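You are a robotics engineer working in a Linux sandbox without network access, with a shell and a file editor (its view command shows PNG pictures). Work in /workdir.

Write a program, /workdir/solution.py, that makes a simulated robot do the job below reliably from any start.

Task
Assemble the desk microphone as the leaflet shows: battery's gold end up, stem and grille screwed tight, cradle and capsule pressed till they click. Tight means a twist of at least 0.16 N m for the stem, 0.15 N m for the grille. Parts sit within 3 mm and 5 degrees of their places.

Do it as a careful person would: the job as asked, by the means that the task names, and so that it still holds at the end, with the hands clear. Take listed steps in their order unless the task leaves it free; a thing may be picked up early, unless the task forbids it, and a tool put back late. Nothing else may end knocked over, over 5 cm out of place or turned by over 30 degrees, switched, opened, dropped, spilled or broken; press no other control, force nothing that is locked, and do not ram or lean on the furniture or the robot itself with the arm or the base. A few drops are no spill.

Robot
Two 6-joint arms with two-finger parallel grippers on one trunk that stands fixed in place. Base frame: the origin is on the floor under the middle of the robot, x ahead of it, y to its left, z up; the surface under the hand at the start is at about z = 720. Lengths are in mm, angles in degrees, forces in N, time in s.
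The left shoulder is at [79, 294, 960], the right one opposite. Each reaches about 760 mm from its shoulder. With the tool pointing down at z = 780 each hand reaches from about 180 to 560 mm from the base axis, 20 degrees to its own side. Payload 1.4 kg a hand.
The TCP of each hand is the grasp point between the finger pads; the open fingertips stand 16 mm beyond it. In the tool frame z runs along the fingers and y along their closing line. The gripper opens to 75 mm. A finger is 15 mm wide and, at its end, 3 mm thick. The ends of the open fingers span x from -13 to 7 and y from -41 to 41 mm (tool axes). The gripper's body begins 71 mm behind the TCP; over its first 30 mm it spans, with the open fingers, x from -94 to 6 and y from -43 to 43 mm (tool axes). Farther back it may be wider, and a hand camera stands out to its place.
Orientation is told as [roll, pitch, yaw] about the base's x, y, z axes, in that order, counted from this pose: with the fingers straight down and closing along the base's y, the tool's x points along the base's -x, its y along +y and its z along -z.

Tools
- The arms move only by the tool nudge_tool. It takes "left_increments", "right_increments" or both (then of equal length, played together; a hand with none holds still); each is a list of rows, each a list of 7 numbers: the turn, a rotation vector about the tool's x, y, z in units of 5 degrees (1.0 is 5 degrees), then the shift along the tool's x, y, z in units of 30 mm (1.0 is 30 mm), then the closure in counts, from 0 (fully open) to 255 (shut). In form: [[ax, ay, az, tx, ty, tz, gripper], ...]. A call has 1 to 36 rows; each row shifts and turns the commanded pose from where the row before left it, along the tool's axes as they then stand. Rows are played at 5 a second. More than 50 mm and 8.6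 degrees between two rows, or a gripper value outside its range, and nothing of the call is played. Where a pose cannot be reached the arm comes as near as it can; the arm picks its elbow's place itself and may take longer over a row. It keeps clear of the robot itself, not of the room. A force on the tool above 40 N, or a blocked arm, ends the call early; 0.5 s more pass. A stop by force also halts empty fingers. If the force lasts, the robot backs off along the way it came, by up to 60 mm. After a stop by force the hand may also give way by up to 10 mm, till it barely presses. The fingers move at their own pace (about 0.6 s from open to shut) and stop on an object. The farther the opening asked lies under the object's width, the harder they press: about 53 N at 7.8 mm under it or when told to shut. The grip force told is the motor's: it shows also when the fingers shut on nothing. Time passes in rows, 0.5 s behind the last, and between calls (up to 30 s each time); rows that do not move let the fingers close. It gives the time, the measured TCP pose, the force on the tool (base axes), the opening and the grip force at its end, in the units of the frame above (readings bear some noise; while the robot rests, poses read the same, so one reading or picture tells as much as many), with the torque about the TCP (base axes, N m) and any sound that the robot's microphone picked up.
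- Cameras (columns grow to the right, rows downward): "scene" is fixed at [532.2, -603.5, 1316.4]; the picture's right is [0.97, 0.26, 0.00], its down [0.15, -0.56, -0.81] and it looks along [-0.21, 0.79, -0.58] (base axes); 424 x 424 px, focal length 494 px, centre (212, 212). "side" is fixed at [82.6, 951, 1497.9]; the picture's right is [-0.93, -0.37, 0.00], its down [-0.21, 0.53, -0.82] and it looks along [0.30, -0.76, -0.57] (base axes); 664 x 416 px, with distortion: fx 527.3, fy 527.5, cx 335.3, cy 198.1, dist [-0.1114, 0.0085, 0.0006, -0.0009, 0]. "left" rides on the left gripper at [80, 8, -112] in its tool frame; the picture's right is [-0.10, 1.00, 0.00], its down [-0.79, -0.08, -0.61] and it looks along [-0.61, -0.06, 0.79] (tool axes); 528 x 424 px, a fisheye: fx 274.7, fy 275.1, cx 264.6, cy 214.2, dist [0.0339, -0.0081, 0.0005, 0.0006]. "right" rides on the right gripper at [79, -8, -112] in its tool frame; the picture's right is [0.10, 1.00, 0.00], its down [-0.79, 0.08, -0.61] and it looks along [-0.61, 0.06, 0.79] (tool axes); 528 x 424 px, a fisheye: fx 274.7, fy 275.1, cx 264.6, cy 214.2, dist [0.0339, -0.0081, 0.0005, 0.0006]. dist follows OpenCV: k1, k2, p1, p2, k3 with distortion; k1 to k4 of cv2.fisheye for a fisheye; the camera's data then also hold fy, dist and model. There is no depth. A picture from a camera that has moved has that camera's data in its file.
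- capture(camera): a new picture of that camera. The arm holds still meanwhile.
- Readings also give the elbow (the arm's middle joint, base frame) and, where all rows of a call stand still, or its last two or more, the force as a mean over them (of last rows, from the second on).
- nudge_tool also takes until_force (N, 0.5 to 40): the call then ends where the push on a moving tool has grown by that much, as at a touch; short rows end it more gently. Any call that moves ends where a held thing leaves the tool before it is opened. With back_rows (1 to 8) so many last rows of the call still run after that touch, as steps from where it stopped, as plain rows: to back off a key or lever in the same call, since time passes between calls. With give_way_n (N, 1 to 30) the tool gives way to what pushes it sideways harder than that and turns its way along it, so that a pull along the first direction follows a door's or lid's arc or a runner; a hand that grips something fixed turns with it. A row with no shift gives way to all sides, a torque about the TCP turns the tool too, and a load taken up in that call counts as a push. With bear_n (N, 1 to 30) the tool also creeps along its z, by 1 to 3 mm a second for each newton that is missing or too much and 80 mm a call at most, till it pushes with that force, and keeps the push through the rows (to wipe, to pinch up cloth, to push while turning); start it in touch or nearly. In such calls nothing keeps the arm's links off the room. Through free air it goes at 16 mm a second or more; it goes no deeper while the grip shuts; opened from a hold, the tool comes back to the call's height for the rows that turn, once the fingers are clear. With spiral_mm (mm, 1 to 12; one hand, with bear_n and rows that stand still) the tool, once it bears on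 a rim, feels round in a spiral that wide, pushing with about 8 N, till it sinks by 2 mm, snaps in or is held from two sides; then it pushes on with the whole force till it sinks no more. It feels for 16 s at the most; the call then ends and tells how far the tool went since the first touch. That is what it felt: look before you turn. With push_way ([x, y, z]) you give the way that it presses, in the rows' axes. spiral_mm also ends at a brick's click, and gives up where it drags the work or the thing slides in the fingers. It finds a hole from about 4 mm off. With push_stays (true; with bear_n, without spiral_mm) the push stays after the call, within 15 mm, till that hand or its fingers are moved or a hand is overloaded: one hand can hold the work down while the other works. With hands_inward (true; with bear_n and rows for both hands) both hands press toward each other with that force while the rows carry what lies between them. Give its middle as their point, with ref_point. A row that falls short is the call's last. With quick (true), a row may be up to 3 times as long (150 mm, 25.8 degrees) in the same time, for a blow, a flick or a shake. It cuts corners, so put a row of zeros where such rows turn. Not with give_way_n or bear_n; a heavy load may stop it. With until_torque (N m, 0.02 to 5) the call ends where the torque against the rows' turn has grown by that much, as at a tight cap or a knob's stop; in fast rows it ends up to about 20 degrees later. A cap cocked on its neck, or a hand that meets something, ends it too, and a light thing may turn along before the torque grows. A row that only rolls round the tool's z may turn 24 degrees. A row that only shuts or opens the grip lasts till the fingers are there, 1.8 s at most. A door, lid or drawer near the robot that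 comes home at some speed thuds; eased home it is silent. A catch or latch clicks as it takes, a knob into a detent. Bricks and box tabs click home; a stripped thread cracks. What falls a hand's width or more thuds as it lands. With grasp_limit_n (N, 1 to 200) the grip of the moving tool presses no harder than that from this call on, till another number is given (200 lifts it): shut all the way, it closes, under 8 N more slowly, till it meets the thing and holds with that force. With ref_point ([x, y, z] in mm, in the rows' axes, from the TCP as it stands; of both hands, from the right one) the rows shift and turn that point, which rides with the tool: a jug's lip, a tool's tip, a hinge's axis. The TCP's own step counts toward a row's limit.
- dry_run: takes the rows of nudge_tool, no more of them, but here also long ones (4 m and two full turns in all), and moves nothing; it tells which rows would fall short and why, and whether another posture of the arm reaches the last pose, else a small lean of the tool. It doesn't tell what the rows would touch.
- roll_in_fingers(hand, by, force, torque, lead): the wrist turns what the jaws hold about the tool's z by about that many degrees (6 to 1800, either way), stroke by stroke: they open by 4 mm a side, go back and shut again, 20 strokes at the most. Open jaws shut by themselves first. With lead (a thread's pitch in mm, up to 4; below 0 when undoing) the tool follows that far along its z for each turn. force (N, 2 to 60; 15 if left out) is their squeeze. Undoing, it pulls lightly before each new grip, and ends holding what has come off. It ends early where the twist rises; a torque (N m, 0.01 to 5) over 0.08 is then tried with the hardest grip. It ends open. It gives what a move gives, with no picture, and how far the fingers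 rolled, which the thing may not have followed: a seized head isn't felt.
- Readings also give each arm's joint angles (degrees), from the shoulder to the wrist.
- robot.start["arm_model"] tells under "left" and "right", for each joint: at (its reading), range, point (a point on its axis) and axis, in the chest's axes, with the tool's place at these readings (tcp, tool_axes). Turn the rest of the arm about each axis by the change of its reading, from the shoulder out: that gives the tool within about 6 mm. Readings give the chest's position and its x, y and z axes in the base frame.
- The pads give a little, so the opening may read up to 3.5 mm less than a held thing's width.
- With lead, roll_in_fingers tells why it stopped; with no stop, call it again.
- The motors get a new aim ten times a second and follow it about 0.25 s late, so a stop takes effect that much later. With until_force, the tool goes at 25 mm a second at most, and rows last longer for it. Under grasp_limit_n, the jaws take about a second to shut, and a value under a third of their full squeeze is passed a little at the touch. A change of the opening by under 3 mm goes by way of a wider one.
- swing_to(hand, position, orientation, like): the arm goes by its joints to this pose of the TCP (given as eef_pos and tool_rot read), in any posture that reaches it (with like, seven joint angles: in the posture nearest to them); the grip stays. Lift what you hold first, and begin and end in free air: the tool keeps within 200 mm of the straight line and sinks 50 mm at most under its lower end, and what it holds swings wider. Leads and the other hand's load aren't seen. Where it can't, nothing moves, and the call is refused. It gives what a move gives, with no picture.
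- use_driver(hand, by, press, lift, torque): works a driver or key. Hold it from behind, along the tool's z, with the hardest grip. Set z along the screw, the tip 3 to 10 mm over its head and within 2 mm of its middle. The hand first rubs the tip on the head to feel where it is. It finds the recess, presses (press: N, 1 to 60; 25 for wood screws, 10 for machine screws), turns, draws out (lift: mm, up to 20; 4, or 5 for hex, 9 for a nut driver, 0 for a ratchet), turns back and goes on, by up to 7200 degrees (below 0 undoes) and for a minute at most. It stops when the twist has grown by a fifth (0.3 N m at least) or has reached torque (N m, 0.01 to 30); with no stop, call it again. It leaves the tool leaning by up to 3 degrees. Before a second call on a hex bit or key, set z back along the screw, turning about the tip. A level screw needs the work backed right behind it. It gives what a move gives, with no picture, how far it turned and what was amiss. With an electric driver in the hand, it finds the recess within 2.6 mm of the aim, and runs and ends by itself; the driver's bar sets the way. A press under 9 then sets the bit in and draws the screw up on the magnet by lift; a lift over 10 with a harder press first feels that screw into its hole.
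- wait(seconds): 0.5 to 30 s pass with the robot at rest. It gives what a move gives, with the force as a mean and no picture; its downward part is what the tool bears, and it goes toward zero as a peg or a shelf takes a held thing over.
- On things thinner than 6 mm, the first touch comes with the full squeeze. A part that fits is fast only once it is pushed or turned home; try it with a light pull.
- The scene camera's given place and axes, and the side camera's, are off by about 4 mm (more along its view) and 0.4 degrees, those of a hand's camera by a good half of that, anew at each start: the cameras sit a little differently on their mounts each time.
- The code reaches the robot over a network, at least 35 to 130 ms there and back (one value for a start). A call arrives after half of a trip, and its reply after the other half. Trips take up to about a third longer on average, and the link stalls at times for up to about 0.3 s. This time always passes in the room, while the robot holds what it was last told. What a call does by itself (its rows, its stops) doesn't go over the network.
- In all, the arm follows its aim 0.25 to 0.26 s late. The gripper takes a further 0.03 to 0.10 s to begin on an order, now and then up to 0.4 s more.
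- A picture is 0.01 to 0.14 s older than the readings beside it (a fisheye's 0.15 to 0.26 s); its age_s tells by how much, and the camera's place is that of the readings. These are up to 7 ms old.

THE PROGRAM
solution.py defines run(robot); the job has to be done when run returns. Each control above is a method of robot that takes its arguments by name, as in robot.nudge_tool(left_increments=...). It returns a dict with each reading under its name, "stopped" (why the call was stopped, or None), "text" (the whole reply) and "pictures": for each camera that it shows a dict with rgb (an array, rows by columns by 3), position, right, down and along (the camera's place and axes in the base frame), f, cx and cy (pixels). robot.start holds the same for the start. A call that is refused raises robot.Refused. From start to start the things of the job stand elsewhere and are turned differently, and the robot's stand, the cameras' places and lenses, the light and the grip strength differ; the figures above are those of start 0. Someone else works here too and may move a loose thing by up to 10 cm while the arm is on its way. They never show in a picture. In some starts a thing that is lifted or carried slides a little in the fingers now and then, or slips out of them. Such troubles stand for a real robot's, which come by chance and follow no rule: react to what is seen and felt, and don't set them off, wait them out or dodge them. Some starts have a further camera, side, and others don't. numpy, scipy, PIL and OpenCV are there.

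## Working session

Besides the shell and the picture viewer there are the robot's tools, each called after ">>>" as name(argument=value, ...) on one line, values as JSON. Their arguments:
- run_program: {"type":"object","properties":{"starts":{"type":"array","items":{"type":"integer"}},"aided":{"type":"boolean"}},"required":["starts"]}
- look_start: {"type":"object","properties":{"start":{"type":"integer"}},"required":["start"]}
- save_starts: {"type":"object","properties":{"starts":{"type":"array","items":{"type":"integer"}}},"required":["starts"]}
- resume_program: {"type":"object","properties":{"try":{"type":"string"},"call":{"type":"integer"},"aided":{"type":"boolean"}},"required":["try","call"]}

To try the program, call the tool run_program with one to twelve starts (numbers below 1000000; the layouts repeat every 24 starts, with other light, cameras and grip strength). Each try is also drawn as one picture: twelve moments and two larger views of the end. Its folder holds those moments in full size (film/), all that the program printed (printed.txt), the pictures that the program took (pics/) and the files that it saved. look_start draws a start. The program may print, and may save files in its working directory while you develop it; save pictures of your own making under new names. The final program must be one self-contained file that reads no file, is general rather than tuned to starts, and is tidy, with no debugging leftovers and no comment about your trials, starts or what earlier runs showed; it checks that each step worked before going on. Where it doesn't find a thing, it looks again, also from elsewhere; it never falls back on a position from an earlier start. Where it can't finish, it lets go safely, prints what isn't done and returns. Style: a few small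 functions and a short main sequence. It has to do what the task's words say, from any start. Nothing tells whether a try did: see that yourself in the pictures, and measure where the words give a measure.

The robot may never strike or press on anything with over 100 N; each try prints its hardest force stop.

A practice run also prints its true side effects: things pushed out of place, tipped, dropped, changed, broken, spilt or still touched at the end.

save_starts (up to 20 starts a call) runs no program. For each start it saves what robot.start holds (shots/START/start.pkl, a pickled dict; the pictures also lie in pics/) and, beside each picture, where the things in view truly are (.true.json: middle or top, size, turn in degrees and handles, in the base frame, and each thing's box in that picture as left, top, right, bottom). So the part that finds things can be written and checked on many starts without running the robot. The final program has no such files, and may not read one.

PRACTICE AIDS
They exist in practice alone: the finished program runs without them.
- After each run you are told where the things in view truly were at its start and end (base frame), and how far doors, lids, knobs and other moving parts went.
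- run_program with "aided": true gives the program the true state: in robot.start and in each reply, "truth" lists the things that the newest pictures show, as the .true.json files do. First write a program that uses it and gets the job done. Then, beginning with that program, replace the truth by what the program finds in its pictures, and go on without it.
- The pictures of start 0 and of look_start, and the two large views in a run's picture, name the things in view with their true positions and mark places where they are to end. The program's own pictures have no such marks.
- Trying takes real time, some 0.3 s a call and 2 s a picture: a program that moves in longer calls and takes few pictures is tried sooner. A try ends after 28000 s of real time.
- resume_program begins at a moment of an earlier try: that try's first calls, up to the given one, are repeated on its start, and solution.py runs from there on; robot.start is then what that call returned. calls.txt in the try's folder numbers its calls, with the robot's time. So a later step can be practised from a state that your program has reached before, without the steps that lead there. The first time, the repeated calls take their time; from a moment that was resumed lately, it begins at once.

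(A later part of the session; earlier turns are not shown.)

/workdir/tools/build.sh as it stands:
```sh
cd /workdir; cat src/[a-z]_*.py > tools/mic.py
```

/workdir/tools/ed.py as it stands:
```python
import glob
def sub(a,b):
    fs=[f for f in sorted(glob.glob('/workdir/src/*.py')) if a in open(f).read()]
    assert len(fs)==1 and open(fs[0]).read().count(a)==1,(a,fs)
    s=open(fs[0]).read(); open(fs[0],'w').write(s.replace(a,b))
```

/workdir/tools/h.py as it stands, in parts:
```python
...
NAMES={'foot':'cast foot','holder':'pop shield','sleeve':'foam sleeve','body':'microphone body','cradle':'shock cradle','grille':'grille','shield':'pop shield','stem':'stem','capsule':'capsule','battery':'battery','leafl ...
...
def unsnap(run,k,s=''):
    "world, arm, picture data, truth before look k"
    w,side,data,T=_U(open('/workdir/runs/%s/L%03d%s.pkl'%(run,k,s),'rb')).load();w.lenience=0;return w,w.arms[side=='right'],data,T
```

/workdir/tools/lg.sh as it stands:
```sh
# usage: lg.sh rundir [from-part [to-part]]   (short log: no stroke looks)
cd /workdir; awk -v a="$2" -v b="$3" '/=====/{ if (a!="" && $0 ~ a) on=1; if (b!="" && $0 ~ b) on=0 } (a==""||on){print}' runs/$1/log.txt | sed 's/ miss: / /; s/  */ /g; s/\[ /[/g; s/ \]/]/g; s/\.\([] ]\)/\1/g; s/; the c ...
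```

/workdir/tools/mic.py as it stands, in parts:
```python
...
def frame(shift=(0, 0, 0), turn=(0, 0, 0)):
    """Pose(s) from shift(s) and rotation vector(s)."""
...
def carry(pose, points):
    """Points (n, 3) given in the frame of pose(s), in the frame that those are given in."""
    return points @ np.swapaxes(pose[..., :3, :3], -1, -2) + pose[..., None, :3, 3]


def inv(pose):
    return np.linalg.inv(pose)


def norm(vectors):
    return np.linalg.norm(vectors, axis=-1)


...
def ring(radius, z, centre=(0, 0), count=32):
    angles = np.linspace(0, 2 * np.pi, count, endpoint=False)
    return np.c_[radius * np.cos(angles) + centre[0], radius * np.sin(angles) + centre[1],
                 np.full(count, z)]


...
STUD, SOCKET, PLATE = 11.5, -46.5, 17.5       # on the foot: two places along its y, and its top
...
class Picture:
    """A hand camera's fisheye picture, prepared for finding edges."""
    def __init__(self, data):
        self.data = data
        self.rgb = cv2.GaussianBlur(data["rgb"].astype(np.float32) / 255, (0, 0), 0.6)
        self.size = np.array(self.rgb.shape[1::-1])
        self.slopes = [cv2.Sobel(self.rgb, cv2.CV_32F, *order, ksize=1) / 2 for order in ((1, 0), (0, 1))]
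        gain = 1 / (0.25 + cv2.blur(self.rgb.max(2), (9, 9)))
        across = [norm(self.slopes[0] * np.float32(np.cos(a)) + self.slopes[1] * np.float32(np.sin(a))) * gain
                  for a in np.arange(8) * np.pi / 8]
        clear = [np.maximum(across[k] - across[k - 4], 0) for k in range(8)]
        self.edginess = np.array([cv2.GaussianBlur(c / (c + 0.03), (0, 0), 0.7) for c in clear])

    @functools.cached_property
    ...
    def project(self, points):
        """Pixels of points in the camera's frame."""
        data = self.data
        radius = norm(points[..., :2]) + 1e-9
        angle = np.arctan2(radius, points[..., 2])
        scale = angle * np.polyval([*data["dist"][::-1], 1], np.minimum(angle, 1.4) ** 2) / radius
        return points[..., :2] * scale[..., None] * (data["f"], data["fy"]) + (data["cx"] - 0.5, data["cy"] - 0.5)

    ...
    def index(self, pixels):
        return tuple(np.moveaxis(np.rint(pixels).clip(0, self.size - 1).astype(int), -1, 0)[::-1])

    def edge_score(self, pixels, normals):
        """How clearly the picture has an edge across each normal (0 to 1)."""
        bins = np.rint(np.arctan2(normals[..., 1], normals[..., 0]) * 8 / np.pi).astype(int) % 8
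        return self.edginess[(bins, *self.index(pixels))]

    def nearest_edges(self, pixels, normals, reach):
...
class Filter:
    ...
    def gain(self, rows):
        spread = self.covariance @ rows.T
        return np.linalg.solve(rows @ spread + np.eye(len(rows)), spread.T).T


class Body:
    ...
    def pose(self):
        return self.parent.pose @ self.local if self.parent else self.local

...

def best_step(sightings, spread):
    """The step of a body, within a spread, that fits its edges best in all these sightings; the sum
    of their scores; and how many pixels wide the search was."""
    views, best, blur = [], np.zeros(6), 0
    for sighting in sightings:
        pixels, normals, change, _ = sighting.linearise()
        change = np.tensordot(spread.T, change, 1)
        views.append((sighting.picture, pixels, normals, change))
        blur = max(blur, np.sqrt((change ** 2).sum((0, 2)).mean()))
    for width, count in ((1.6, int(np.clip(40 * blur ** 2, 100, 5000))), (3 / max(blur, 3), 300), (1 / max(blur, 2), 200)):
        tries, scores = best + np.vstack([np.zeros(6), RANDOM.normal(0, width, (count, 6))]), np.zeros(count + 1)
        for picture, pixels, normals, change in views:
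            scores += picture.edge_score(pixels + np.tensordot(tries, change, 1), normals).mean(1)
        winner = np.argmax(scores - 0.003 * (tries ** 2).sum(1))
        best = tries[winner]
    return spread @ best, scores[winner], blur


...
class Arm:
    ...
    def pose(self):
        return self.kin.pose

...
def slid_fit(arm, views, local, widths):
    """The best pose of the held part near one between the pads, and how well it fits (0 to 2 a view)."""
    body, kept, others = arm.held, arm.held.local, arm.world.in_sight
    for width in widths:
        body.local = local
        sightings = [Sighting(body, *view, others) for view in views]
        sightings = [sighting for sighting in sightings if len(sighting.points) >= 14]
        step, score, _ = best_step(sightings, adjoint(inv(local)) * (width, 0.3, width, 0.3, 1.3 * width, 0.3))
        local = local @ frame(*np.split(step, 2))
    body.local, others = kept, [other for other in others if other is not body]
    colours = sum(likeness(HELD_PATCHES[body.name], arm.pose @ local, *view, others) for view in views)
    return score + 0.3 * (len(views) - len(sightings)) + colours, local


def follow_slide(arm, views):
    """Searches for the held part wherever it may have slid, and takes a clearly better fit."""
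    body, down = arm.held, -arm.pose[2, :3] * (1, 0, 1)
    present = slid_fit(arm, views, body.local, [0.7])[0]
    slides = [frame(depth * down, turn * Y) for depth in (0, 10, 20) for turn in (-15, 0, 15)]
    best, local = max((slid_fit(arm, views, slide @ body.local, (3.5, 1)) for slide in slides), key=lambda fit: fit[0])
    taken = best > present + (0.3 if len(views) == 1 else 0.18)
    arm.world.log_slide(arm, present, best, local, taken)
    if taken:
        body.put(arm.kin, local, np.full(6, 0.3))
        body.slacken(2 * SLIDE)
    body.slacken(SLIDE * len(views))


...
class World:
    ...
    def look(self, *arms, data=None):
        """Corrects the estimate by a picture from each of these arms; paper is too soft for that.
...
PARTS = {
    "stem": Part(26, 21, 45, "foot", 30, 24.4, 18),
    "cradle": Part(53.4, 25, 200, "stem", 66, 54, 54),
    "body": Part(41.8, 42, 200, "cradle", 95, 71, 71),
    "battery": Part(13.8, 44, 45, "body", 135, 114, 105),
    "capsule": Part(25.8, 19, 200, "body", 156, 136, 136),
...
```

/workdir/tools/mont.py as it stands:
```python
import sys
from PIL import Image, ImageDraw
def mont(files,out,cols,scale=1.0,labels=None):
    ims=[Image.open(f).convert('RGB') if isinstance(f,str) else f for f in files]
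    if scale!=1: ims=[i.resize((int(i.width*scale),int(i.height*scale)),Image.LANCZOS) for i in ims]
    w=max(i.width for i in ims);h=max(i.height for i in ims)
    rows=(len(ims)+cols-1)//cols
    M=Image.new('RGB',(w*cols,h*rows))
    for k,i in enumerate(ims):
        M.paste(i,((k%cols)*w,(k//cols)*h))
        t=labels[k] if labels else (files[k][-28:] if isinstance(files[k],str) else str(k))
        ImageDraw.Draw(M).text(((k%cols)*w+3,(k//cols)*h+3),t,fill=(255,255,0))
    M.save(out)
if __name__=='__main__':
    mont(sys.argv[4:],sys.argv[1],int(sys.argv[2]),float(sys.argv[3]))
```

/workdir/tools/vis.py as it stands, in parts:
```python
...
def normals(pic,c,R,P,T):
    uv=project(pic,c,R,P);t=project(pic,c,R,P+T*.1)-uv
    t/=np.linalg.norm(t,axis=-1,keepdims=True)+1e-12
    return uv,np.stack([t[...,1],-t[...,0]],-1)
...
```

```bash
cd /workdir && cat > tools/pr.sh <<'E'
# usage: pr.sh part runs...   the last look before each press, and the press
cd /workdir; p=$1; shift; for r in "$@"; do echo "## $r"; awk -v a="$p" '/=====/{on=($0 ~ a)} on&&/ look/{l=$0} on&&/ press/{ if(l!=""){sub(/.* true/,"   true",l);print l;l=""} print} on&&/^[a-z]*: /{print}' runs/$r/log.txt | sed 's/  */ /g; s/\[ /[/g; s/ \]/]/g; s/\.\([] ]\)/\1/g' | cut -c1-220; done
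E
sh tools/pr.sh body 051_start{25,74,79,85,62,63,64,65,66,70}
```

```text
## 051_start25
 true [0.3 1.5] z100 tilt0 yaw-53 | est [0.4 1.1] z99.2 tilt0
422 press p33 h-7 97.0/-1 93.0/-1 92.8/0 92.2/2 91.6/5 91.3/6 90.8/7 off [-2.2 -0.3] lag [4.7 -1.2 -10.8]
426 press p33 h-8 90.2/9 90.0/10 88.9/12 69.1/9 off [-2.2 0.5] lag [4.3 -0.6 -16.3]
## 051_start74
 true [0.1 1.4] z99 tilt1 yaw82 | est [-0.6 1.1] z99.2 tilt1
345 press p33 h33 94.8/-1 93.4/-1 93.2/2 92.5/4 92.2/6 91.8/8 off [-1 -0.6] lag [5.5 5.7 -8.2]
350 press p34 h33 90.9/8 90.4/10 90.0/13 89.1/15 68.0/11 off [-2.2 -1.8] lag [3.8 4 -19.6]
## 051_start79
 true [0.1 1] z100 tilt0 yaw134 | est [-0.8 0.8] z100.6 tilt1
299 press p-0 h-24 96.4/-2 93.0/-2 92.2/1 84.1/-0 81.0/-1 76.6/-1 73.3/-1 71.7/0 71.6/2 71.5/4 71.6/5 71.3/4 71.5/7 off [0.1 -0.5] lag [3.1 0.5 -15.6]
299 press p-0 h-24 off [0.1 -0.5] lag [3.1 0.5 -15.6]
## 051_start85
 true [-0.7 0.2] z100 tilt1 yaw29 | est [-1.1 -0] z100.3 tilt0
535 press p0 h31 95.8/-1 92.2/-1 88.5/-1 83.6/-0 79.9/-1 76.1/-1 71.8/0 71.2/1 70.8/2 70.5/5 70.3/7 off [-0.8 -0.2] lag [-2.5 -1.2 -17]
535 press p0 h31 off [-0.8 -0.2] lag [-2.5 -1.2 -17]
## 051_start62
 true [-0.5 0.6] z101 tilt1 yaw-161 | est [-0.2 0.9] z101.0 tilt0
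339 press p-11 h8 97.8/0 94.2/-0 90.4/-1 87.0/-1 82.6/-2 78.9/-1 74.6/-1 71.4/-1 71.1/2 70.6/3 70.3/4 70.7/5 69.9/9 off [-0.7 -1.1] lag [-5.6 -2.7 -17.5]
339 press p-11 h8 off [-0.7 -1.1] lag [-5.6 -2.7 -17.5]
## 051_start63
 true [-0.5 0.2] z98 tilt0 yaw43 | est [-0.5 0] z97.8 tilt0
325 press p41 h39 94.8/-0 92.8/0 92.6/1 92.2/3 91.6/5 91.3/6 90.9/8 off [-1.1 -1.4] lag [9.8 5.2 -11.5]
328 press p44 h39 90.4/11 90.3/10 89.0/10 off [-7.9 -7.5] lag [0.8 -2.5 -30.1]
body: it doesn't go in
 true [-0.5 1] z99 tilt1 yaw38 | est [-0.2 0.5] z99.2 tilt0
367 press p41 h35 94.2/-2 92.4/-1 92.2/0 92.5/2 92.0/4 91.2/8 off [-2 0] lag [8.8 7.7 -4.3]
370 press p43 h35 91.5/6 90.6/9 89.8/8 off [-6 -4.8] lag [4.8 2.5 -21.4]
body: it doesn't go in
 true [-1.5 1] z100 tilt0 yaw35 | est [-1.9 0.7] z99.7 tilt1
413 press p42 h31 96.8/-1 93.4/-2 93.2/-1 93.0/1 92.9/3 92.4/4 off [-2.7 -2.3] lag [5.5 1.8 -2.5]
body: it doesn't go in
 true [537 -97 6 25 0] est [538.3 -100.3 6.1]
450 press p43 h21 2.1/-0 1.3/-1 -0.1/1 0.1/1 0.2/2 0.1/3 0.3/3 0.3/2 off [-11.4 -3.1] lag [-2.3 -4.3 -9]
body: it needs another grip
 true [0.5 0] z102 tilt0 yaw41 | est [-0 -0.1] z101.4 tilt0
510 press p47 h-30 96.9/-2 94.0/-2 93.2/3 92.7/4 92.6/6 92.1/7 off [-2.2 1.8] lag [8.2 0.5 -1.8]
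body: it doesn't go in
 true [1.5 0] z98 tilt1 yaw25 | est [0.9 0] z97.8 tilt0
546 press p46 h-45 93.4/-1 92.5/3 92.7/3 92.5/4 92.1/6 91.8/8 off [-0.6 1.3] lag [13.3 -1.4 -4.8]
548 press p49 h-45 91.3/8 90.3/9 off [-9.5 5.5] lag [2.5 4.9 -15.8]
body: it doesn't go in
 true [-3.5 -0.8] z100 tilt1 yaw35 | est [-3.2 -0.8] z99.9 tilt0
583 press p48 h-36 96.5/-1 94.3/-1 92.9/0 92.3/2 91.9/4 91.4/6 off [-3.9 2] lag [6.6 0.6 0.6]
585 press p48 h-36 91.0/7 71.6/-0 off [-4 1.5] lag [6.7 0.7 9.3]
## 051_start64
 true [0.9 1.1] z99 tilt0 yaw95 | est [0.4 0.9] z99.3 tilt0
294 press p22 h20 97.7/-0 93.0/-1 91.9/1 86.3/-1 81.2/-1 76.9/-0 73.4/-1 71.2/2 71.2/3 71.0/6 70.7/10 off [-0.2 -0.4] lag [4.3 2.3 -6.5]
294 press p22 h20 off [-0.2 -0.4] lag [4.3 2.3 -6.5]
## 051_start65
 true [1.2 0.7] z100 tilt1 yaw-171 | est [0.2 1.2] z100.2 tilt0
415 press p34 h-14 97.7/-0 93.7/-0 93.1/2 92.9/3 91.9/3 91.7/5 off [-1.7 -0.3] lag [8.2 -1.9 -5.1]
420 press p34 h-14 91.2/8 90.7/10 90.2/11 89.6/14 89.0/15 off [-1.4 0.8] lag [8.5 -1.2 -35.8]
body: it doesn't go in
 true [-0.8 -0.3] z99 tilt1 yaw-166 | est [-1.6 0.1] z99.3 tilt1
459 press p34 h-10 96.8/-3 93.3/-1 92.3/3 91.9/4 91.9/4 91.3/5 91.0/6 off [-1.3 0.7] lag [7.3 -1.8 -9.2]
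body: stopped in row 1 (left hand): the force on the tool passed its limit at 40 N (the readings are from after the stop); the commanded pose is now the measured one
 true [1.2 -0.3] z100 tilt0 yaw-161 | est [-0 0.7] z99.9 tilt0
508 press p36 h-5 98.3/-1 95.4/-0 92.2/0 91.8/2 91.3/5 86.2/1 71.4/-2 71.5/-1 71.3/1 71.2/4 70.9/4 70.8/5 70.6/6 69.6/9 off [-1.5 0.2] lag [5.1 -2.3 -10.4]
508 press p36 h-5 off [-1.5 0.2] lag [5.1 -2.3 -10.4]
## 051_start66
 true [-0.5 -1] z100 tilt1 yaw-92 | est [0 0.3] z101.4 tilt0
280 press p-0 h-45 98.0/-2 92.5/-2 90.1/-1 85.1/-1 81.5/-1 77.7/-1 72.9/-1 72.1/0 72.1/2 71.7/4 71.9/3 71.5/5 71.4/7 off [-0.4 -0.5] lag [-1.1 0.6 -11.9]
280 press p-0 h-45 off [-0.4 -0.5] lag [-1.1 0.6 -11.9]
## 051_start70
 true [0.5 0] z99 tilt1 yaw43 | est [0 0.5] z99.3 tilt0
303 press p1 h-51 97.5/-2 92.3/-1 89.2/-1 85.4/-1 82.4/-1 78.5/0 73.8/-1 71.6/-2 71.1/2 71.1/4 71.0/3 70.7/5 70.2/5 70.0/8 off [-0.5 -0] lag [-0.4 -0.6 -16]
303 press p1 h-51 off [-0.5 -0] lag [-0.4 -0.6 -16]
```

```bash
cd /workdir && sh tools/pr.sh shield 051_start{25,74,79,85,63,64,66,70} | sed 's/ lag.*//'; sh tools/pr.sh cradle 051_start{25,74,78,79,85,62,63,64,65,66,70} | sed 's/ lag.*//'
```

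```text
## 051_start25
 true [-0.9 -0.4] z18 tilt0 yaw-43 | est [-0.5 -0.7] z17.8 tilt0
1148 press p36 h-44 16.5/-0 14.0/0 11.5/1 7.5/-0 3.7/-0 3.6/3 3.2/4 2.9/5 2.6/5 2.2/4 1.9/5 off [-12.5 9]
1148 press p36 h-44 off [-12.5 9]
## 051_start74
 true [0.2 0.4] z22 tilt1 yaw-72 | est [-0.4 0.3] z23.3 tilt0
934 press p21 h17 17.9/0 16.9/1 10.0/0 6.0/1 5.0/4 4.9/4 4.6/5 4.3/8 off [-0.3 -0]
934 press p21 h17 off [-0.3 -0]
## 051_start79
 true [1.1 1] z22 tilt3 yaw-105 | est [-0.5 -1.1] z22.7 tilt0
785 press p-23 h76 17.2/0 16.3/-1 16.1/1 16.0/4 15.9/5 15.7/7 off [0.7 2.3]
shield: it doesn't go in
 true [-0.9 -2] z20 tilt1 yaw-105 | est [-0.8 -1] z20.2 tilt1
840 press p-26 h75 16.9/1 15.2/1 11.8/1 8.3/0 4.4/1 3.7/1 3.4/2 3.3/4 3.0/5 3.0/6 off [0.1 1.7]
840 press p-26 h75 off [0.1 1.7]
## 051_start85
 true [-0.6 1.1] z18 tilt0 yaw-79 | est [-0.8 0.4] z17.3 tilt1
1189 press p45 h-79 17.3/2 17.0/2 17.0/2 16.6/4 16.5/4 16.4/6 off [-7.4 12.8]
shield: it doesn't go in
 true [-0.6 1.1] z24 tilt1 yaw-79 | est [-0.9 0.5] z24.3 tilt1
1228 press p46 h-80 20.0/1 16.2/0 15.3/0 9.1/0 5.8/3 4.0/3 4.0/3 3.9/3 3.6/5 3.7/4 3.1/5 off [-5.6 9.1]
1228 press p46 h-80 off [-5.6 9.1]
## 051_start63
 true [1.5 0.2] z22 tilt0 yaw-91 | est [1.6 0.3] z21.6 tilt0
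1162 press p22 h-2 18.6/0 16.4/0 11.3/0 9.2/2 5.0/2 4.1/3 3.8/5 3.5/4 3.1/7 off [-0.9 -0.1]
1162 press p22 h-2 off [-0.9 -0.1]
## 051_start64
 true [-0.4 -0.4] z21 tilt0 yaw-122 | est [-0.4 0.4] z21.1 tilt0
760 press p60 h59 19.1/0 17.7/2 17.6/4 17.4/5 17.2/6 17.2/7 off [-13.9 -5.8]
shield: it doesn't go in
 true [1.6 -0.4] z23 tilt0 yaw-123 | est [1.5 0.9] z23.2 tilt0
800 press p64 h59 20.1/1 16.0/2 11.8/0 8.1/2 4.3/2 4.2/3 3.9/5 4.1/4 4.0/6 3.6/8 off [-9.3 -7.3]
800 press p64 h59 off [-9.3 -7.3]
 true [0.1 -0.1] z4 tilt0 yaw-121 | est [0 0.7] z3.6 tilt0
837 press p14 h59 159.0/3 158.9/4 158.7/7 158.2/10 158.0/9 157.7/10 157.5/13 157.3/12 156.7/14 156.0/14 off [-5.8 -2.6]
## 051_start66
shield: it has slid in the fingers
shield: it has slid in the fingers
 true [-0.5 -2] z19 tilt3 yaw-91 | est [-0.3 0.3] z19.4 tilt2
842 press p27 h-91 17.0/-0 16.8/2 16.9/3 16.9/7 off [-0.8 1.3]
shield: it doesn't go in
 true [0.5 -6] z18 tilt5 yaw-90 | est [0.8 2.1] z21.2 tilt1
889 press p31 h-90 18.6/1 18.2/3 17.6/5 17.4/5 17.6/6 off [-3.8 7.1]
shield: it doesn't go in
 true [-0.5 -3] z20 tilt4 yaw-90 | est [-0.6 -1.1] z21.6 tilt0
925 press p30 h-91 18.2/-1 17.5/3 17.2/3 17.1/4 17.0/6 off [-1.6 3.2]
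shield: it doesn't go in
 true [450 92 21 -91 1] est [456.9 94.7 21.2]
969 press p28 h-91 18.3/1 12.9/-0 9.7/0 6.3/0 3.7/1 3.7/2 3.2/5 2.9/6 2.5/7 off [-4.3 4.4]
969 press p28 h-91 off [-4.3 4.4]
shield: it needs another grip
 true [0.5 -1] z23 tilt0 yaw-90 | est [0.1 -1] z23.0 tilt0
1032 press p11 h-91 20.0/1 12.7/0 11.0/-0 8.3/0 4.5/0 3.6/2 3.5/4 3.9/5 4.0/6 off [0.3 -0.8]
1032 press p11 h-91 off [0.3 -0.8]
## 051_start70
 true [0.5 0] z19 tilt1 yaw-90 | est [-0.2 0.8] z19.8 tilt1
845 press p33 h89 19.2/1 18.4/3 18.2/5 17.7/7 off [-3.8 -4.6]
shield: it doesn't go in
 true [-0.5 2] z19 tilt2 yaw-90 | est [-1.1 1.5] z18.1 tilt2
891 press p37 h89 16.2/1 15.1/3 15.0/6 off [-1.8 -0.5]
shield: it doesn't go in
 true [1.5 -2] z22 tilt0 yaw-90 | est [0.7 -0.3] z21.2 tilt1
930 press p35 h89 18.5/1 17.5/3 17.5/5 17.1/6 16.2/7 off [-8.9 -7.7]
shield: it doesn't go in
 true [501 -9 20 -90 1] est [504.2 -14.3 20.2]
989 press p37 h89 14.9/-2 13.2/2 8.8/0 6.5/1 3.6/1 3.1/4 2.8/3 2.4/4 2.1/6 1.7/6 off [-1.3 -3.7]
989 press p37 h89 off [-1.3 -3.7]
shield: it needs another grip
 true [0.5 -1] z22 tilt0 yaw-89 | est [-0.3 0.2] z21.6 tilt0
1062 press p49 h-91 15.5/-0 14.1/1 9.2/1 6.3/1 4.1/1 4.0/2 3.9/4 3.9/4 3.4/4 3.5/5 3.5/5 off [-3.8 13]
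1062 press p49 h-91 off [-3.8 13]
## 051_start25
 true [-0.7 1.5] z69 tilt0 yaw-146 | est [-0.1 1.3] z69.0 tilt0
358 press p33 h-7 66.2/0 64.5/2 64.8/3 64.4/6 63.2/6 62.7/8 off [-2.2 -0.5]
361 press p33 h-7 62.3/10 61.7/12 52.4/11 off [-2 -0.6]
## 051_start74
 true [-0.9 -0.6] z70 tilt0 yaw-19 | est [-0.1 -0.1] z70.7 tilt0
285 press p32 h-37 67.2/0 63.9/0 63.6/2 61.5/2 53.6/2 53.7/2 54.2/2 53.6/6 off [-0.1 1.1]
285 press p32 h-37 off [-0.1 1.1]
## 051_start78
 true [-1.5 -0.8] z73 tilt1 yaw152 | est [-1.2 -0.8] z72.9 tilt0
253 press p21 h-29 69.2/0 66.7/1 63.2/1 57.4/-0 55.0/0 54.6/2 53.4/3 53.3/4 53.4/6 off [-0 1.1]
253 press p21 h-29 off [-0 1.1]
## 051_start79
 true [0.1 -1] z70 tilt1 yaw41 | est [-0.6 -0.9] z71.1 tilt0
229 press p-1 h55 68.2/0 64.3/1 63.9/2 54.4/-1 54.3/2 54.0/3 54.2/4 53.9/5 53.7/5 54.0/7 off [0.6 0.1]
229 press p-1 h55 off [0.6 0.1]
## 051_start85
 true [2.3 -2.8] z68 tilt5 yaw167 | est [-0.6 -0.2] z71.6 tilt0
228 press p55 h-54 68.8/1 67.4/1 67.1/2 67.2/3 66.9/4 67.1/4 66.6/7 off [-6 9.4]
cradle: it doesn't go in
 true [1.3 -3.8] z68 tilt5 yaw142 | est [-0.4 -0.7] z71.6 tilt0
272 press p54 h-79 68.0/1 67.3/2 67.3/3 67.4/4 67.2/4 66.9/6 off [-6.7 10.5]
cradle: it doesn't go in
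 true [1.3 -2.8] z68 tilt6 yaw157 | est [-0.9 -1.3] z72.2 tilt1
307 press p54 h-64 67.0/1 67.4/2 67.3/3 67.2/4 67.1/6 off [-4.4 8.1]
cradle: it doesn't go in
 true [315 116 4 127 1] est [314.3 115.8 5.2]
394 press p46 h-91 1.7/-1 0.1/7 0.2/7 0.1/8 off [-2.1 4.3]
cradle: it needs another grip
 true [1.3 0.2] z70 tilt2 yaw38 | est [0.4 -0.1] z72.0 tilt0
468 press p-14 h66 69.6/1 65.9/1 65.1/1 58.8/1 56.2/1 54.9/3 54.7/3 54.2/5 54.0/6 54.0/6 54.0/5 off [-0.9 -0.7]
468 press p-14 h66 off [-0.9 -0.7]
## 051_start62
 true [-0.5 -0.4] z71 tilt2 yaw-53 | est [-0.4 -0.1] z73.0 tilt0
273 press p-0 h-57 70.1/1 65.2/2 62.7/1 57.8/-0 55.4/3 54.3/3 54.0/4 53.8/5 53.6/8 off [-0.1 2.2]
273 press p-0 h-57 off [-0.1 2.2]
## 051_start63
 true [-1.5 0.2] z70 tilt1 yaw-104 | est [-0.3 0.4] z69.7 tilt0
261 press p22 h-26 66.3/0 63.9/2 58.6/0 56.5/0 54.8/1 53.7/1 53.3/3 53.2/5 53.0/6 off [-1.1 0.7]
261 press p22 h-26 off [-1.1 0.7]
## 051_start64
 true [-0.1 -0.9] z72 tilt1 yaw-99 | est [0.4 -1] z72.3 tilt1
219 press p23 h19 68.3/1 64.6/1 62.2/1 56.9/1 54.0/5 54.0/6 53.8/9 off [-0.9 -0]
219 press p23 h19 off [-0.9 -0]
## 051_start65
 true [-0.8 0.7] z70 tilt0 yaw-135 | est [-0.7 1] z69.5 tilt0
346 press p33 h6 67.4/0 64.1/-0 63.8/3 63.3/6 63.0/6 off [-0.8 0.2]
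347 press p33 h6 53.3/4 off [-0.5 -0.3]
## 051_start66
 true [-1.5 0] z72 tilt1 yaw115 | est [-0.5 0.4] z72.4 tilt0
213 press p21 h-45 67.8/-1 65.0/1 62.7/0 58.6/2 55.0/3 55.2/3 54.3/4 54.1/6 off [-0.8 0.5]
213 press p21 h-45 off [-0.8 0.5]
## 051_start70
 true [-0.5 0] z70 tilt2 yaw70 | est [-0.3 -0.5] z70.9 tilt0
235 press p-1 h-36 67.6/1 64.3/0 60.7/0 56.4/1 55.0/2 53.7/3 53.6/3 53.2/6 53.1/6 52.7/8 off [-1.7 -0.3]
235 press p-1 h-36 off [-1.7 -0.3]
```

```bash
cd /workdir && W=230 sh tools/lg.sh 051_start85 cradle body | head -24; cat > tools/crop.py <<'E'
# usage: crop.py run part k[s]...  : raw crop and overlay crop round the part
from h import *
from mont import mont
run,n=sys.argv[1:3];ims=[];lab=[]
for k in sys.argv[3:]:
    w,arm,data,T=unsnap(run,int(k.rstrip('s')),'s'*k.endswith('s'));b=w.things[n];pic=Picture(data)
    pts=carry(inv(arm.camera.pose)@b.pose,np.vstack(b.shape.solids));u=pic.project(pts);c=(u.min(0)+u.max(0))/2;r=max((u.max(0)-u.min(0)).max()*.8,45)
    bx=np.r_[c-r,c+r]
    ims.append(Image.fromarray(((data['rgb']/255.)**.6*255).astype(np.uint8)).crop(bx.round()).resize((400,400),Image.BICUBIC));lab.append(k)
    ims.append(Image.open('runs/%s/o%03d%s.jpg'%(run,int(k.rstrip('s')),'s'*k.endswith('s'))).crop(2*bx.round()).resize((400,400),Image.BICUBIC));lab.append('')
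mont(ims,'view/a.png',4,1,lab)
E
```

```text
172 ===== cradle t=0 foot [379 -112 0 101 0]
172 plan 0.67 left p46 h-40 z31 w53
180 look25 l crad 0.59/0.54 miss:body true [571 216 0 -179 0] est [569.4 216.6 0]
180 search cradle known present 1.11 share 0.90 best 0.98 [561.9 231.6] [571 216 0 -179 0]
180 search grille known present 0.79 share 0.90 best 0.85 [509.6 331.7] [491 -162 0 169 0]
185 look26 l crad 0.60/0.61 true [571 216 0 -179 0] est [569.4 216.8 0]
189 reached l p45 h-40 [0.3 -0.1 -0.8] [0.4 0.5 0.1] push 1.7
190 held w52.9
193 look27 l settle 0.4/0.1 slide 1.24/1.12 [-1 -1 4] crad 0.67/0.56 true [569 216 18 -179 1] est [565.8 217.3 19.3]
198 look28 l slide 1.14/1.21 [-3 4 1] crad 0.65/0.54 true [1.3 -1.8] z97 tilt1 yaw167 | est [-0.3 -0.4] z98.0 tilt2
199 view p40 h60 d284 
205 look29 l slide 2.38/2.46 [-1 1 1] side 0.52/0.26! crad 0.70/0.46 true [1.3 -1.8] z96 tilt1 yaw167 | est [-1.4 0.5] z97.4 tilt4
213 look30 l slide 2.37/2.52 [-1 1 -1] side 0.55/0.18! crad 0.71/0.52 true [2.3 -1.8] z77 tilt5 yaw167 | est [-0.9 0.2] z80.2 tilt0
221 look31 l slide 2.53/2.58 [-0 2 -5] side 0.57/0.18! crad 0.70/0.50 true [2.3 -2.8] z68 tilt5 yaw167 | est [-0.6 -0.2] z71.6 tilt0
228 press p55 h-54 68.8/1 67.4/1 67.1/2 67.2/3 66.9/4 67.1/4 66.6/7 off [-6 9.4] lag [-8.8 12.4 -23.7]
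cradle: it doesn't go in
237 look32 r - true [227 402 215 -129 46] est [209.1 402.7 246.8]
237 search grille present 0.00 share 1.00 best 1.39 [484.6 -159.6] [491 -162 0 169 0]
244 look33 l slide 1.05/1.06 [-1 2 -0] crad 0.68/0.50 true [-2.7 -4.8] z89 tilt5 yaw142 | est [-4.4 -0.6] z92.6 tilt0
244 search grille known present 0.98 share 0.91 best 0.94 [474.8 -157.8] [491 -162 0 169 0]
245 view p30 h45 d284 
251 look34 l slide 2.39/2.56 [-0 3 -4] side 0.57/0.30! crad 0.67/0.44 true [-2.7 -3.8] z89 tilt5 yaw142 | est [-4.3 -0.4] z92.6 tilt0
258 look35 l slide 2.43/2.52 [-2 3 -2] side 0.62/0.29! crad 0.66/0.50 true [1.3 -4.8] z77 tilt5 yaw142 | est [0.1 -1.5] z80.1 tilt0
266 look36 l slide 2.42/2.43 [-2 2 -1] side 0.59/0.24! crad 0.63/0.45 true [1.3 -3.8] z68 tilt5 yaw142 | est [-0.4 -0.7] z71.6 tilt0
```

```bash
cd /workdir && tools/py tools/crop.py 051_start85 cradle 29 29s 31 31s && cp view/a.png view/b.png && tools/py tools/crop.py 051_start78 body 46 46s 50 50s
```

```text
(no output)
```

View /workdir/view/b.png

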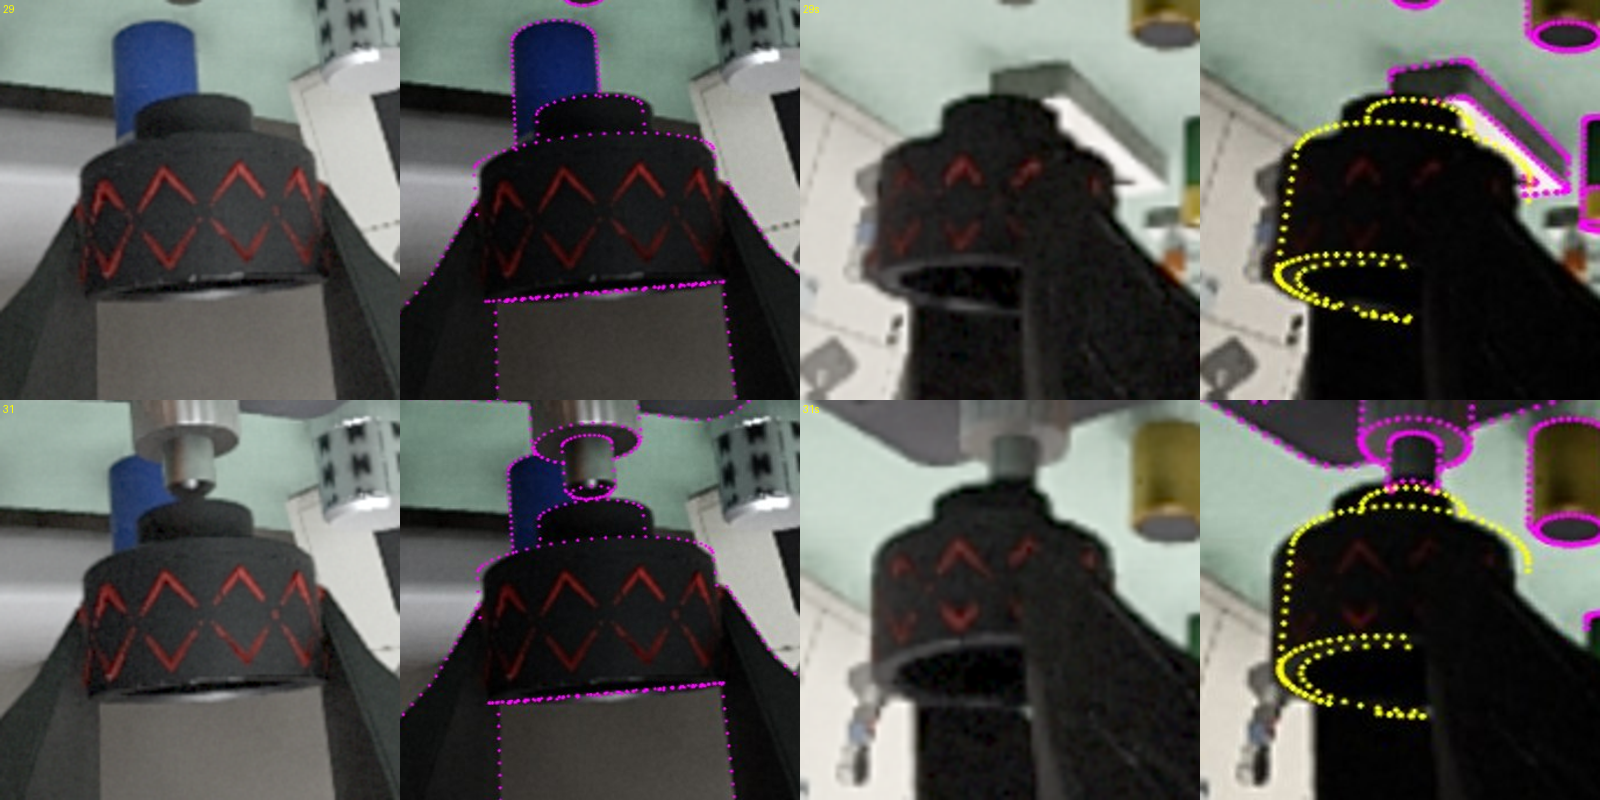

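View /workdir/view/a.png

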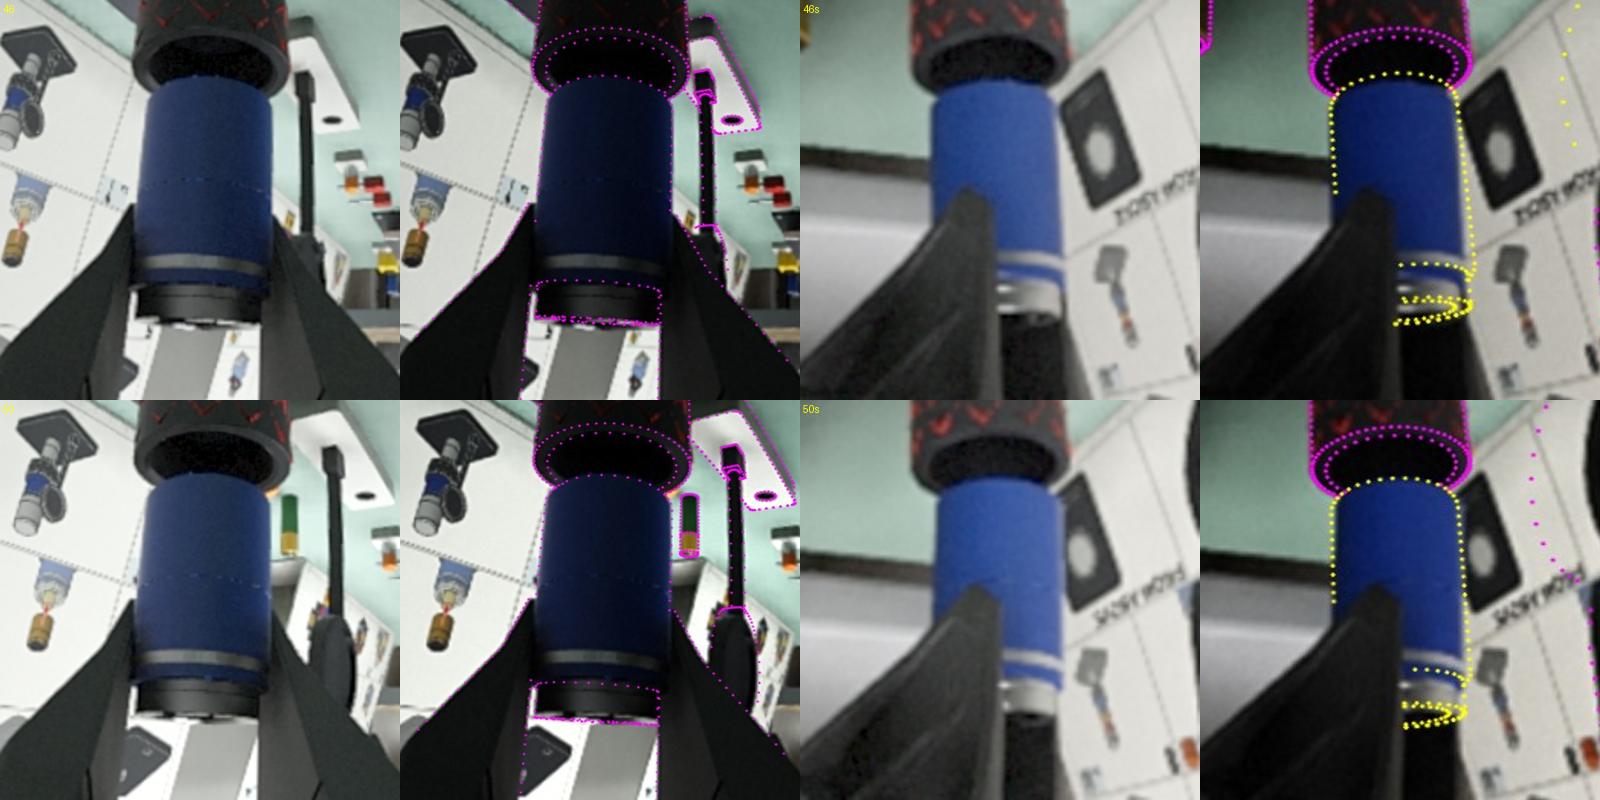

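```bash
cd /workdir && ls runs/051_start*/L*s.pkl | wc -l && cat > tools/s1.py <<'E'
# two-view looks of held parts, replayed from their snapshots (optionally with a false prior)
from h import *
import glob
from multiprocessing import Pool
def cases(pat='051'):
    out=[]
    for f in sorted(glob.glob('/workdir/runs/%s_*/L*s.pkl'%pat)):
        out.append((f.split('/')[-2],int(os.path.basename(f)[1:4])))
    return out
def load(run,k):
    w,side,ds,T=unsnap(run,k,'s');_,_,d,_=unsnap(run,k);arm=side.other
    pics={arm:d,side:ds};w.capture=lambda a:pics[a]
    return w,arm,side,T
def err(w,b,T):
    t,f=T[NAMES[b.name]],T['cast foot'];y=SOCKET if b.name=='shield' else STUD
    F=frame([*f['centre'][:2],720],[0,0,f['yaw']])
    true=np.array(t['centre'])-(F@frame([0,y,0]))[:3,3]
    e=(b.pose@frame([0,0,b.shape.height/2])-w.things['foot'].pose@frame([0,y,0]))[:3,3]
    return e-true,np.degrees(np.arccos(min(1,b.pose[2,2]))),t['tilt'],norm(true[:2])
def job(a):
    run,k,pert=a
    w,arm,side,T=load(run,k);b=arm.held
    if b is None or err(w,b,T)[3]>40: return
    rng=np.random.default_rng(k)
    if pert: s=rng.normal(0,pert,3);b.local=frame([s[0],0,s[1]],[0,1.3*s[2],0])@b.local
    L=[];w.log_slide=lambda arm,p,best,l,t:L.append((p,best,t));V=[];w.log_views=lambda v,s:V.append(s)
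    t0=time.time();w.look(arm,side);s2=V[0][1].get(b)
    return run,k,b.name,*err(w,b,T)[:3],L[0],(s2.quality if s2 else -1),time.time()-t0
def summary(R,show=True):
    R=[r for r in R if r]
    for n in PARTS:
        S=[r for r in R if r[2]==n]
        if not S: continue
        e=np.array([r[3] for r in S]);l=norm(e[:,:2]);ti=np.array([abs(r[4]-r[5]) for r in S])
        print('%-8s n%3d lat med %.2f p90 %.2f max %.1f >2:%d | z mean %.1f sd %.2f max %.1f | tilt med %.1f max %.1f >2.5:%d | taken %d  q %.2f'%(n,len(S),np.median(l),np.percentile(l,90),l.max(),(l>2).sum(),e[:,2].mean(),e[:,2].std(),abs(e[:,2]-np.median(e[:,2])).max(),np.median(ti),ti.max(),(ti>2.5).sum(),sum(r[6][2] for r in S),np.median([r[7] for r in S])))
    print('time %.2f'%np.mean([r[8] for r in R]))
    if show:
        for r in R:
            if norm(r[3][:2])>2.3 or abs(r[4]-r[5])>3: print('  ',r[0][-2:],r[1],r[2],r[3],'tilt %.0f/%.0f'%r[4:6],'%.2f/%.2f %s'%r[6],'q%.2f'%r[7])
if __name__=='__main__':
    pert=float(sys.argv[1]);step=int(sys.argv[2])
    summary(Pool(2).map(job,[(*c,pert) for c in cases()[::step]]),len(sys.argv)>3)
E
time tools/py tools/s1.py 0 1 v
```

```text
487multiprocessing.pool.RemoteTraceback: 
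"""
Traceback (most recent call last):
  File "/workdir/tools/s1.py", line 22, in job
    w,arm,side,T=load(run,k);b=arm.held
                 ~~~~^^^^^^^
  File "/workdir/tools/s1.py", line 11, in load
    w,side,ds,T=unsnap(run,k,'s');_,_,d,_=unsnap(run,k);arm=side.other
                                          ~~~~~~^^^^^^^
  File "/workdir/tools/h.py", line 68, in unsnap
    w,side,data,T=_U(open('/workdir/runs/%s/L%03d%s.pkl'%(run,k,s),'rb')).load();w.lenience=0;return w,w.arms[side=='right'],data,T
                     ~~~~^^^^^^^^^^^^^^^^^^^^^^^^^^^^^^^^^^^^^^^^^^^^^^^
FileNotFoundError: [Errno 2] No such file or directory: '/workdir/runs/051_start25/L003.pkl'
"""

The above exception was the direct cause of the following exception:

Traceback (most recent call last):
  File "/workdir/tools/s1.py", line 42, in <module>
    summary(Pool(2).map(job,[(*c,pert) for c in cases()[::step]]),len(sys.argv)>3)
            ~~~~~~~~~~~^^^^^^^^^^^^^^^^^^^^^^^^^^^^^^^^^^^^^^^^^^
FileNotFoundError: [Errno 2] No such file or directory: '/workdir/runs/051_start25/L003.pkl'

real	0m50.835s
user	1m33.348s
sys	0m3.294s
```

```bash
cd /workdir && sed -i "s/^        out.append((f.split/        if os.path.exists(f[:-5]+'.pkl'): out.append((f.split/" tools/s1.py && time tools/py tools/s1.py 0 1 v
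```

```text
stem     n 40 lat med 0.56 p90 1.22 max 1.8 >2:0 | z mean -0.2 sd 0.36 max 0.8 | tilt med 0.4 max 1.7 >2.5:0 | taken 0  q 0.55
cradle   n 44 lat med 0.86 p90 3.46 max 4.0 >2:8 | z mean -0.1 sd 0.41 max 0.9 | tilt med 0.7 max 5.4 >2.5:9 | taken 2  q 0.44
body     n 80 lat med 0.62 p90 1.26 max 2.8 >2:2 | z mean -0.1 sd 0.53 max 1.8 | tilt med 0.6 max 4.4 >2.5:3 | taken 0  q 0.58
battery  n 37 lat med 0.69 p90 1.33 max 1.4 >2:0 | z mean -0.5 sd 0.63 max 1.7 | tilt med 0.4 max 1.6 >2.5:0 | taken 3  q 0.70
capsule  n 33 lat med 0.65 p90 1.54 max 1.9 >2:0 | z mean 0.6 sd 0.74 max 1.9 | tilt med 0.6 max 2.9 >2.5:3 | taken 0  q 0.65
sleeve   n 33 lat med 1.11 p90 1.71 max 2.7 >2:3 | z mean 0.5 sd 1.29 max 3.8 | tilt med 0.5 max 9.6 >2.5:1 | taken 3  q 0.81
grille   n 24 lat med 0.66 p90 1.18 max 1.2 >2:0 | z mean 0.2 sd 0.44 max 1.0 | tilt med 0.4 max 0.6 >2.5:0 | taken 1  q 0.70
shield   n 72 lat med 0.93 p90 2.61 max 6.7 >2:11 | z mean -0.5 sd 1.67 max 12.8 | tilt med 0.6 max 5.4 >2.5:10 | taken 4  q 0.40
time 0.86
   66 100 shield [ -0.5  -5.6 -13. ] tilt 6/1 2.12/2.33 True q0.24
   66 112 shield [ 0.9  6.7 -0. ] tilt 1/6 2.19/2.35 False q0.02
   66 113 shield [0.7 4.9 1.1] tilt 0/5 2.25/2.36 False q0.09
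   66 114 shield [0.1 5.4 1.4] tilt 1/5 2.40/2.42 False q0.08
   66 116 shield [ 0.2  3.  -1.7] tilt 3/2 2.11/2.18 False q0.34
   66 117 shield [ 0.2  2.  -0.1] tilt 1/5 1.13/1.16 False q-1.00
   66 118 shield [-0.1  1.5 -0.3] tilt 1/4 1.13/1.19 False q-1.00
   70 115 shield [-1.   2.1  0. ] tilt 2/3 2.44/2.47 False q0.50
   78 46 body [ 1.3  2.5 -1.6] tilt 1/2 2.22/2.28 False q0.26
   78 50 body [0.1 1.  0.5] tilt 1/5 2.29/2.34 False q0.28
   78 51 body [-0.6 -0.1  0.5] tilt 0/4 2.27/2.38 False q0.39
   78 116 sleeve [-2.5  0.4  3.5] tilt 1/0 1.97/1.99 False q-1.00
   78 117 sleeve [-2.7 -0.4  3.8] tilt 0/1 1.98/1.99 False q-1.00
   79 97 shield [-0.8 -2.3 -0.5] tilt 3/0 2.23/2.20 False q0.35
   79 99 shield [-1.6 -2.1 -1.3] tilt 0/3 2.12/2.24 False q0.23
   79 101 shield [ 0.1  3.7 -2.1] tilt 5/3 1.90/2.25 True q0.38
   79 102 shield [-2.6 -4.9 -1.4] tilt 1/5 2.09/2.19 False q0.17
   85 29 cradle [-2.6  2.3  0.6] tilt 4/1 2.45/2.43 False q0.22
   85 30 cradle [-3.2  2.   0.6] tilt 0/5 2.41/2.51 False q0.19
   85 31 cradle [-2.9  2.7 -0. ] tilt 0/5 2.45/2.58 False q0.21
   85 34 cradle [-1.6  2.4 -0.2] tilt 0/5 2.33/2.54 True q0.30
   85 35 cradle [-1.2  3.3  0.5] tilt 0/5 2.43/2.57 False q0.29
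   85 36 cradle [-1.8  3.  -0. ] tilt 0/5 2.39/2.52 False q0.26
   85 38 cradle [-0.5  0.7  0.3] tilt 1/4 2.52/2.71 True q0.33
   85 39 cradle [-2.6  2.4  0.1] tilt 0/5 2.52/2.65 False q0.44
   85 40 cradle [-2.3  1.6  0.5] tilt 1/6 2.57/2.63 False q0.46
   85 94 sleeve [-1.7  1.7 -3.4] tilt 10/0 2.15/2.37 True q0.21
real	2m38.556s
user	5m4.737s
sys	0m4.778s
```

```bash
cd /workdir && cp -r src src_old8 && tools/py - <<'E'
import sys; sys.path.insert(0,'/workdir/tools')
from ed import sub
sub('''        across = [norm(self.slopes[0] * np.float32(np.cos(a)) + self.slopes[1] * np.float32(np.sin(a))) * gain
                  for a in np.arange(8) * np.pi / 8]
        clear = [np.maximum(across[k] - across[k - 4], 0) for k in range(8)]
        self.edginess = np.array([cv2.GaussianBlur(c / (c + 0.03), (0, 0), 0.7) for c in clear])
''','''        ways = ring(1, 0, count=16)[:8, :2].astype(np.float32)
        across = [norm(self.slopes[0] * x + self.slopes[1] * y) * gain for x, y in ways]
        self.bands, self.crests = np.zeros((2, 8, *gain.shape), np.float32)
        for k, way in enumerate(ways):
            clear = np.maximum(across[k] - across[k - 4], 0)
            flanks = [cv2.warpAffine(across[k], np.c_[np.eye(2), step * way], self.size) for step in (-1.5, 1.5)]
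            self.bands[k] = cv2.GaussianBlur(clear / (clear + 0.03), (0, 0), 0.7)
            self.crests[k] = cv2.GaussianBlur(clear / (clear + 0.04) * (across[k] >= np.maximum(*flanks)), (0, 0), 0.7)
''')
sub('''    def edge_score(self, pixels, normals):
        """How clearly the picture has an edge across each normal (0 to 1)."""
        bins = np.rint(np.arctan2(normals[..., 1], normals[..., 0]) * 8 / np.pi).astype(int) % 8
        return self.edginess[(bins, *self.index(pixels))]
''','''    def edge_score(self, pixels, normals, sharp):
        """How clearly the picture has an edge across each normal (0 to 1), near the pixel or right on it."""
        bins = np.rint(np.arctan2(normals[..., 1], normals[..., 0]) * 8 / np.pi).astype(int) % 8
        return (self.crests if sharp else self.bands)[(bins, *self.index(pixels))]
''')
sub("def best_step(sightings, spread):","def best_step(sightings, spread, sharp=False):")
sub("np.tensordot(tries, change, 1), normals).mean(1)","np.tensordot(tries, change, 1), normals, sharp).mean(1)")
sub("(width, 0.3, width, 0.3, 1.3 * width, 0.3))","(width, 0.3, width, 0.3, 1.3 * width, 0.3), True)")
sub("taken = best > present + (0.3 if len(views) == 1 else 0.18)","taken = best > present + (0.3 if len(views) == 1 else 0.1)")
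E
sh tools/build.sh; cat > tools/s2.py <<'E'
from s1 import *
BAD=[('66',k) for k in(100,112,113,114,116)]+[('70',115)]+[('78',k) for k in(46,50,51)]+[('79',k) for k in(97,99,101,102)]+[('85',k) for k in(29,30,31,34,35,36,38,39,40,94)]
if __name__=='__main__':
  for r in Pool(2).map(job,[('051_start'+s,k,0) for s,k in BAD]): print(r[0][-2:],r[1],r[2],r[3],'tilt %.0f/%.0f'%r[4:6],'%.2f/%.2f %s'%r[6],'q%.2f'%r[7],'%.1fs'%r[8])
E
tools/py tools/s2.py
```

```text
66 100 shield [-0.1  0.3 -0.1] tilt 1/1 1.72/1.81 False q0.32 1.9s
66 112 shield [ 0.9  6.7 -0. ] tilt 1/6 1.78/1.86 False q0.01 1.8s
66 113 shield [0.8 4.9 1. ] tilt 0/5 1.93/1.91 False q0.09 2.1s
66 114 shield [-0.1 -0.6 -0.9] tilt 4/5 1.83/1.97 True q0.43 1.8s
66 116 shield [ 0.2  4.3 -0.4] tilt 3/2 1.71/1.73 False q0.28 1.7s
70 115 shield [-1.   3.8 -2.6] tilt 2/3 2.05/2.02 False q0.30 2.2s
78 46 body [-0.1  0.4 -0. ] tilt 2/2 1.60/1.74 True q0.57 1.0s
78 50 body [-0.6  0.3 -0.2] tilt 5/5 1.64/1.78 True q0.47 1.0s
78 51 body [-0.6 -0.1  0.5] tilt 0/4 1.66/1.76 False q0.39 1.0s
79 97 shield [-0.8 -2.3 -0.5] tilt 3/0 1.78/1.78 False q0.38 1.1s
79 99 shield [-0.2  0.7 -0.5] tilt 3/3 1.64/1.77 True q0.35 1.1s
79 101 shield [ 0.3  3.7 -1.8] tilt 5/3 1.48/1.68 True q0.36 1.3s
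79 102 shield [-0.2 -0.1 -0.3] tilt 5/5 1.41/1.72 True q0.34 1.1s
85 29 cradle [-2.8  2.6  0.6] tilt 4/1 1.77/1.85 False q0.22 1.6s
85 30 cradle [-3.3  1.3  0.6] tilt 0/5 1.73/1.88 True q0.24 1.6s
85 31 cradle [-2.9  2.6  0. ] tilt 1/5 1.79/1.86 False q0.19 1.3s
85 34 cradle [-1.5  3.3 -0.1] tilt 1/5 1.89/1.94 False q0.26 1.7s
85 35 cradle [-1.   0.3  0.2] tilt 1/5 1.69/1.97 True q0.41 1.7s
85 36 cradle [-1.4  0.5 -0.2] tilt 0/5 1.69/1.95 True q0.34 1.6s
85 38 cradle [-1.1  0.6  0.9] tilt 1/4 1.74/2.08 True q0.49 1.4s
85 39 cradle [-2.4  2.1  0.4] tilt 2/5 1.75/2.07 True q0.44 1.5s
85 40 cradle [-2.   1.7  0.5] tilt 1/6 1.71/2.09 True q0.47 1.5s
85 94 sleeve [ 0.  -0.4  1.4] tilt 0/0 1.86/1.88 False q-1.00 1.0s
```

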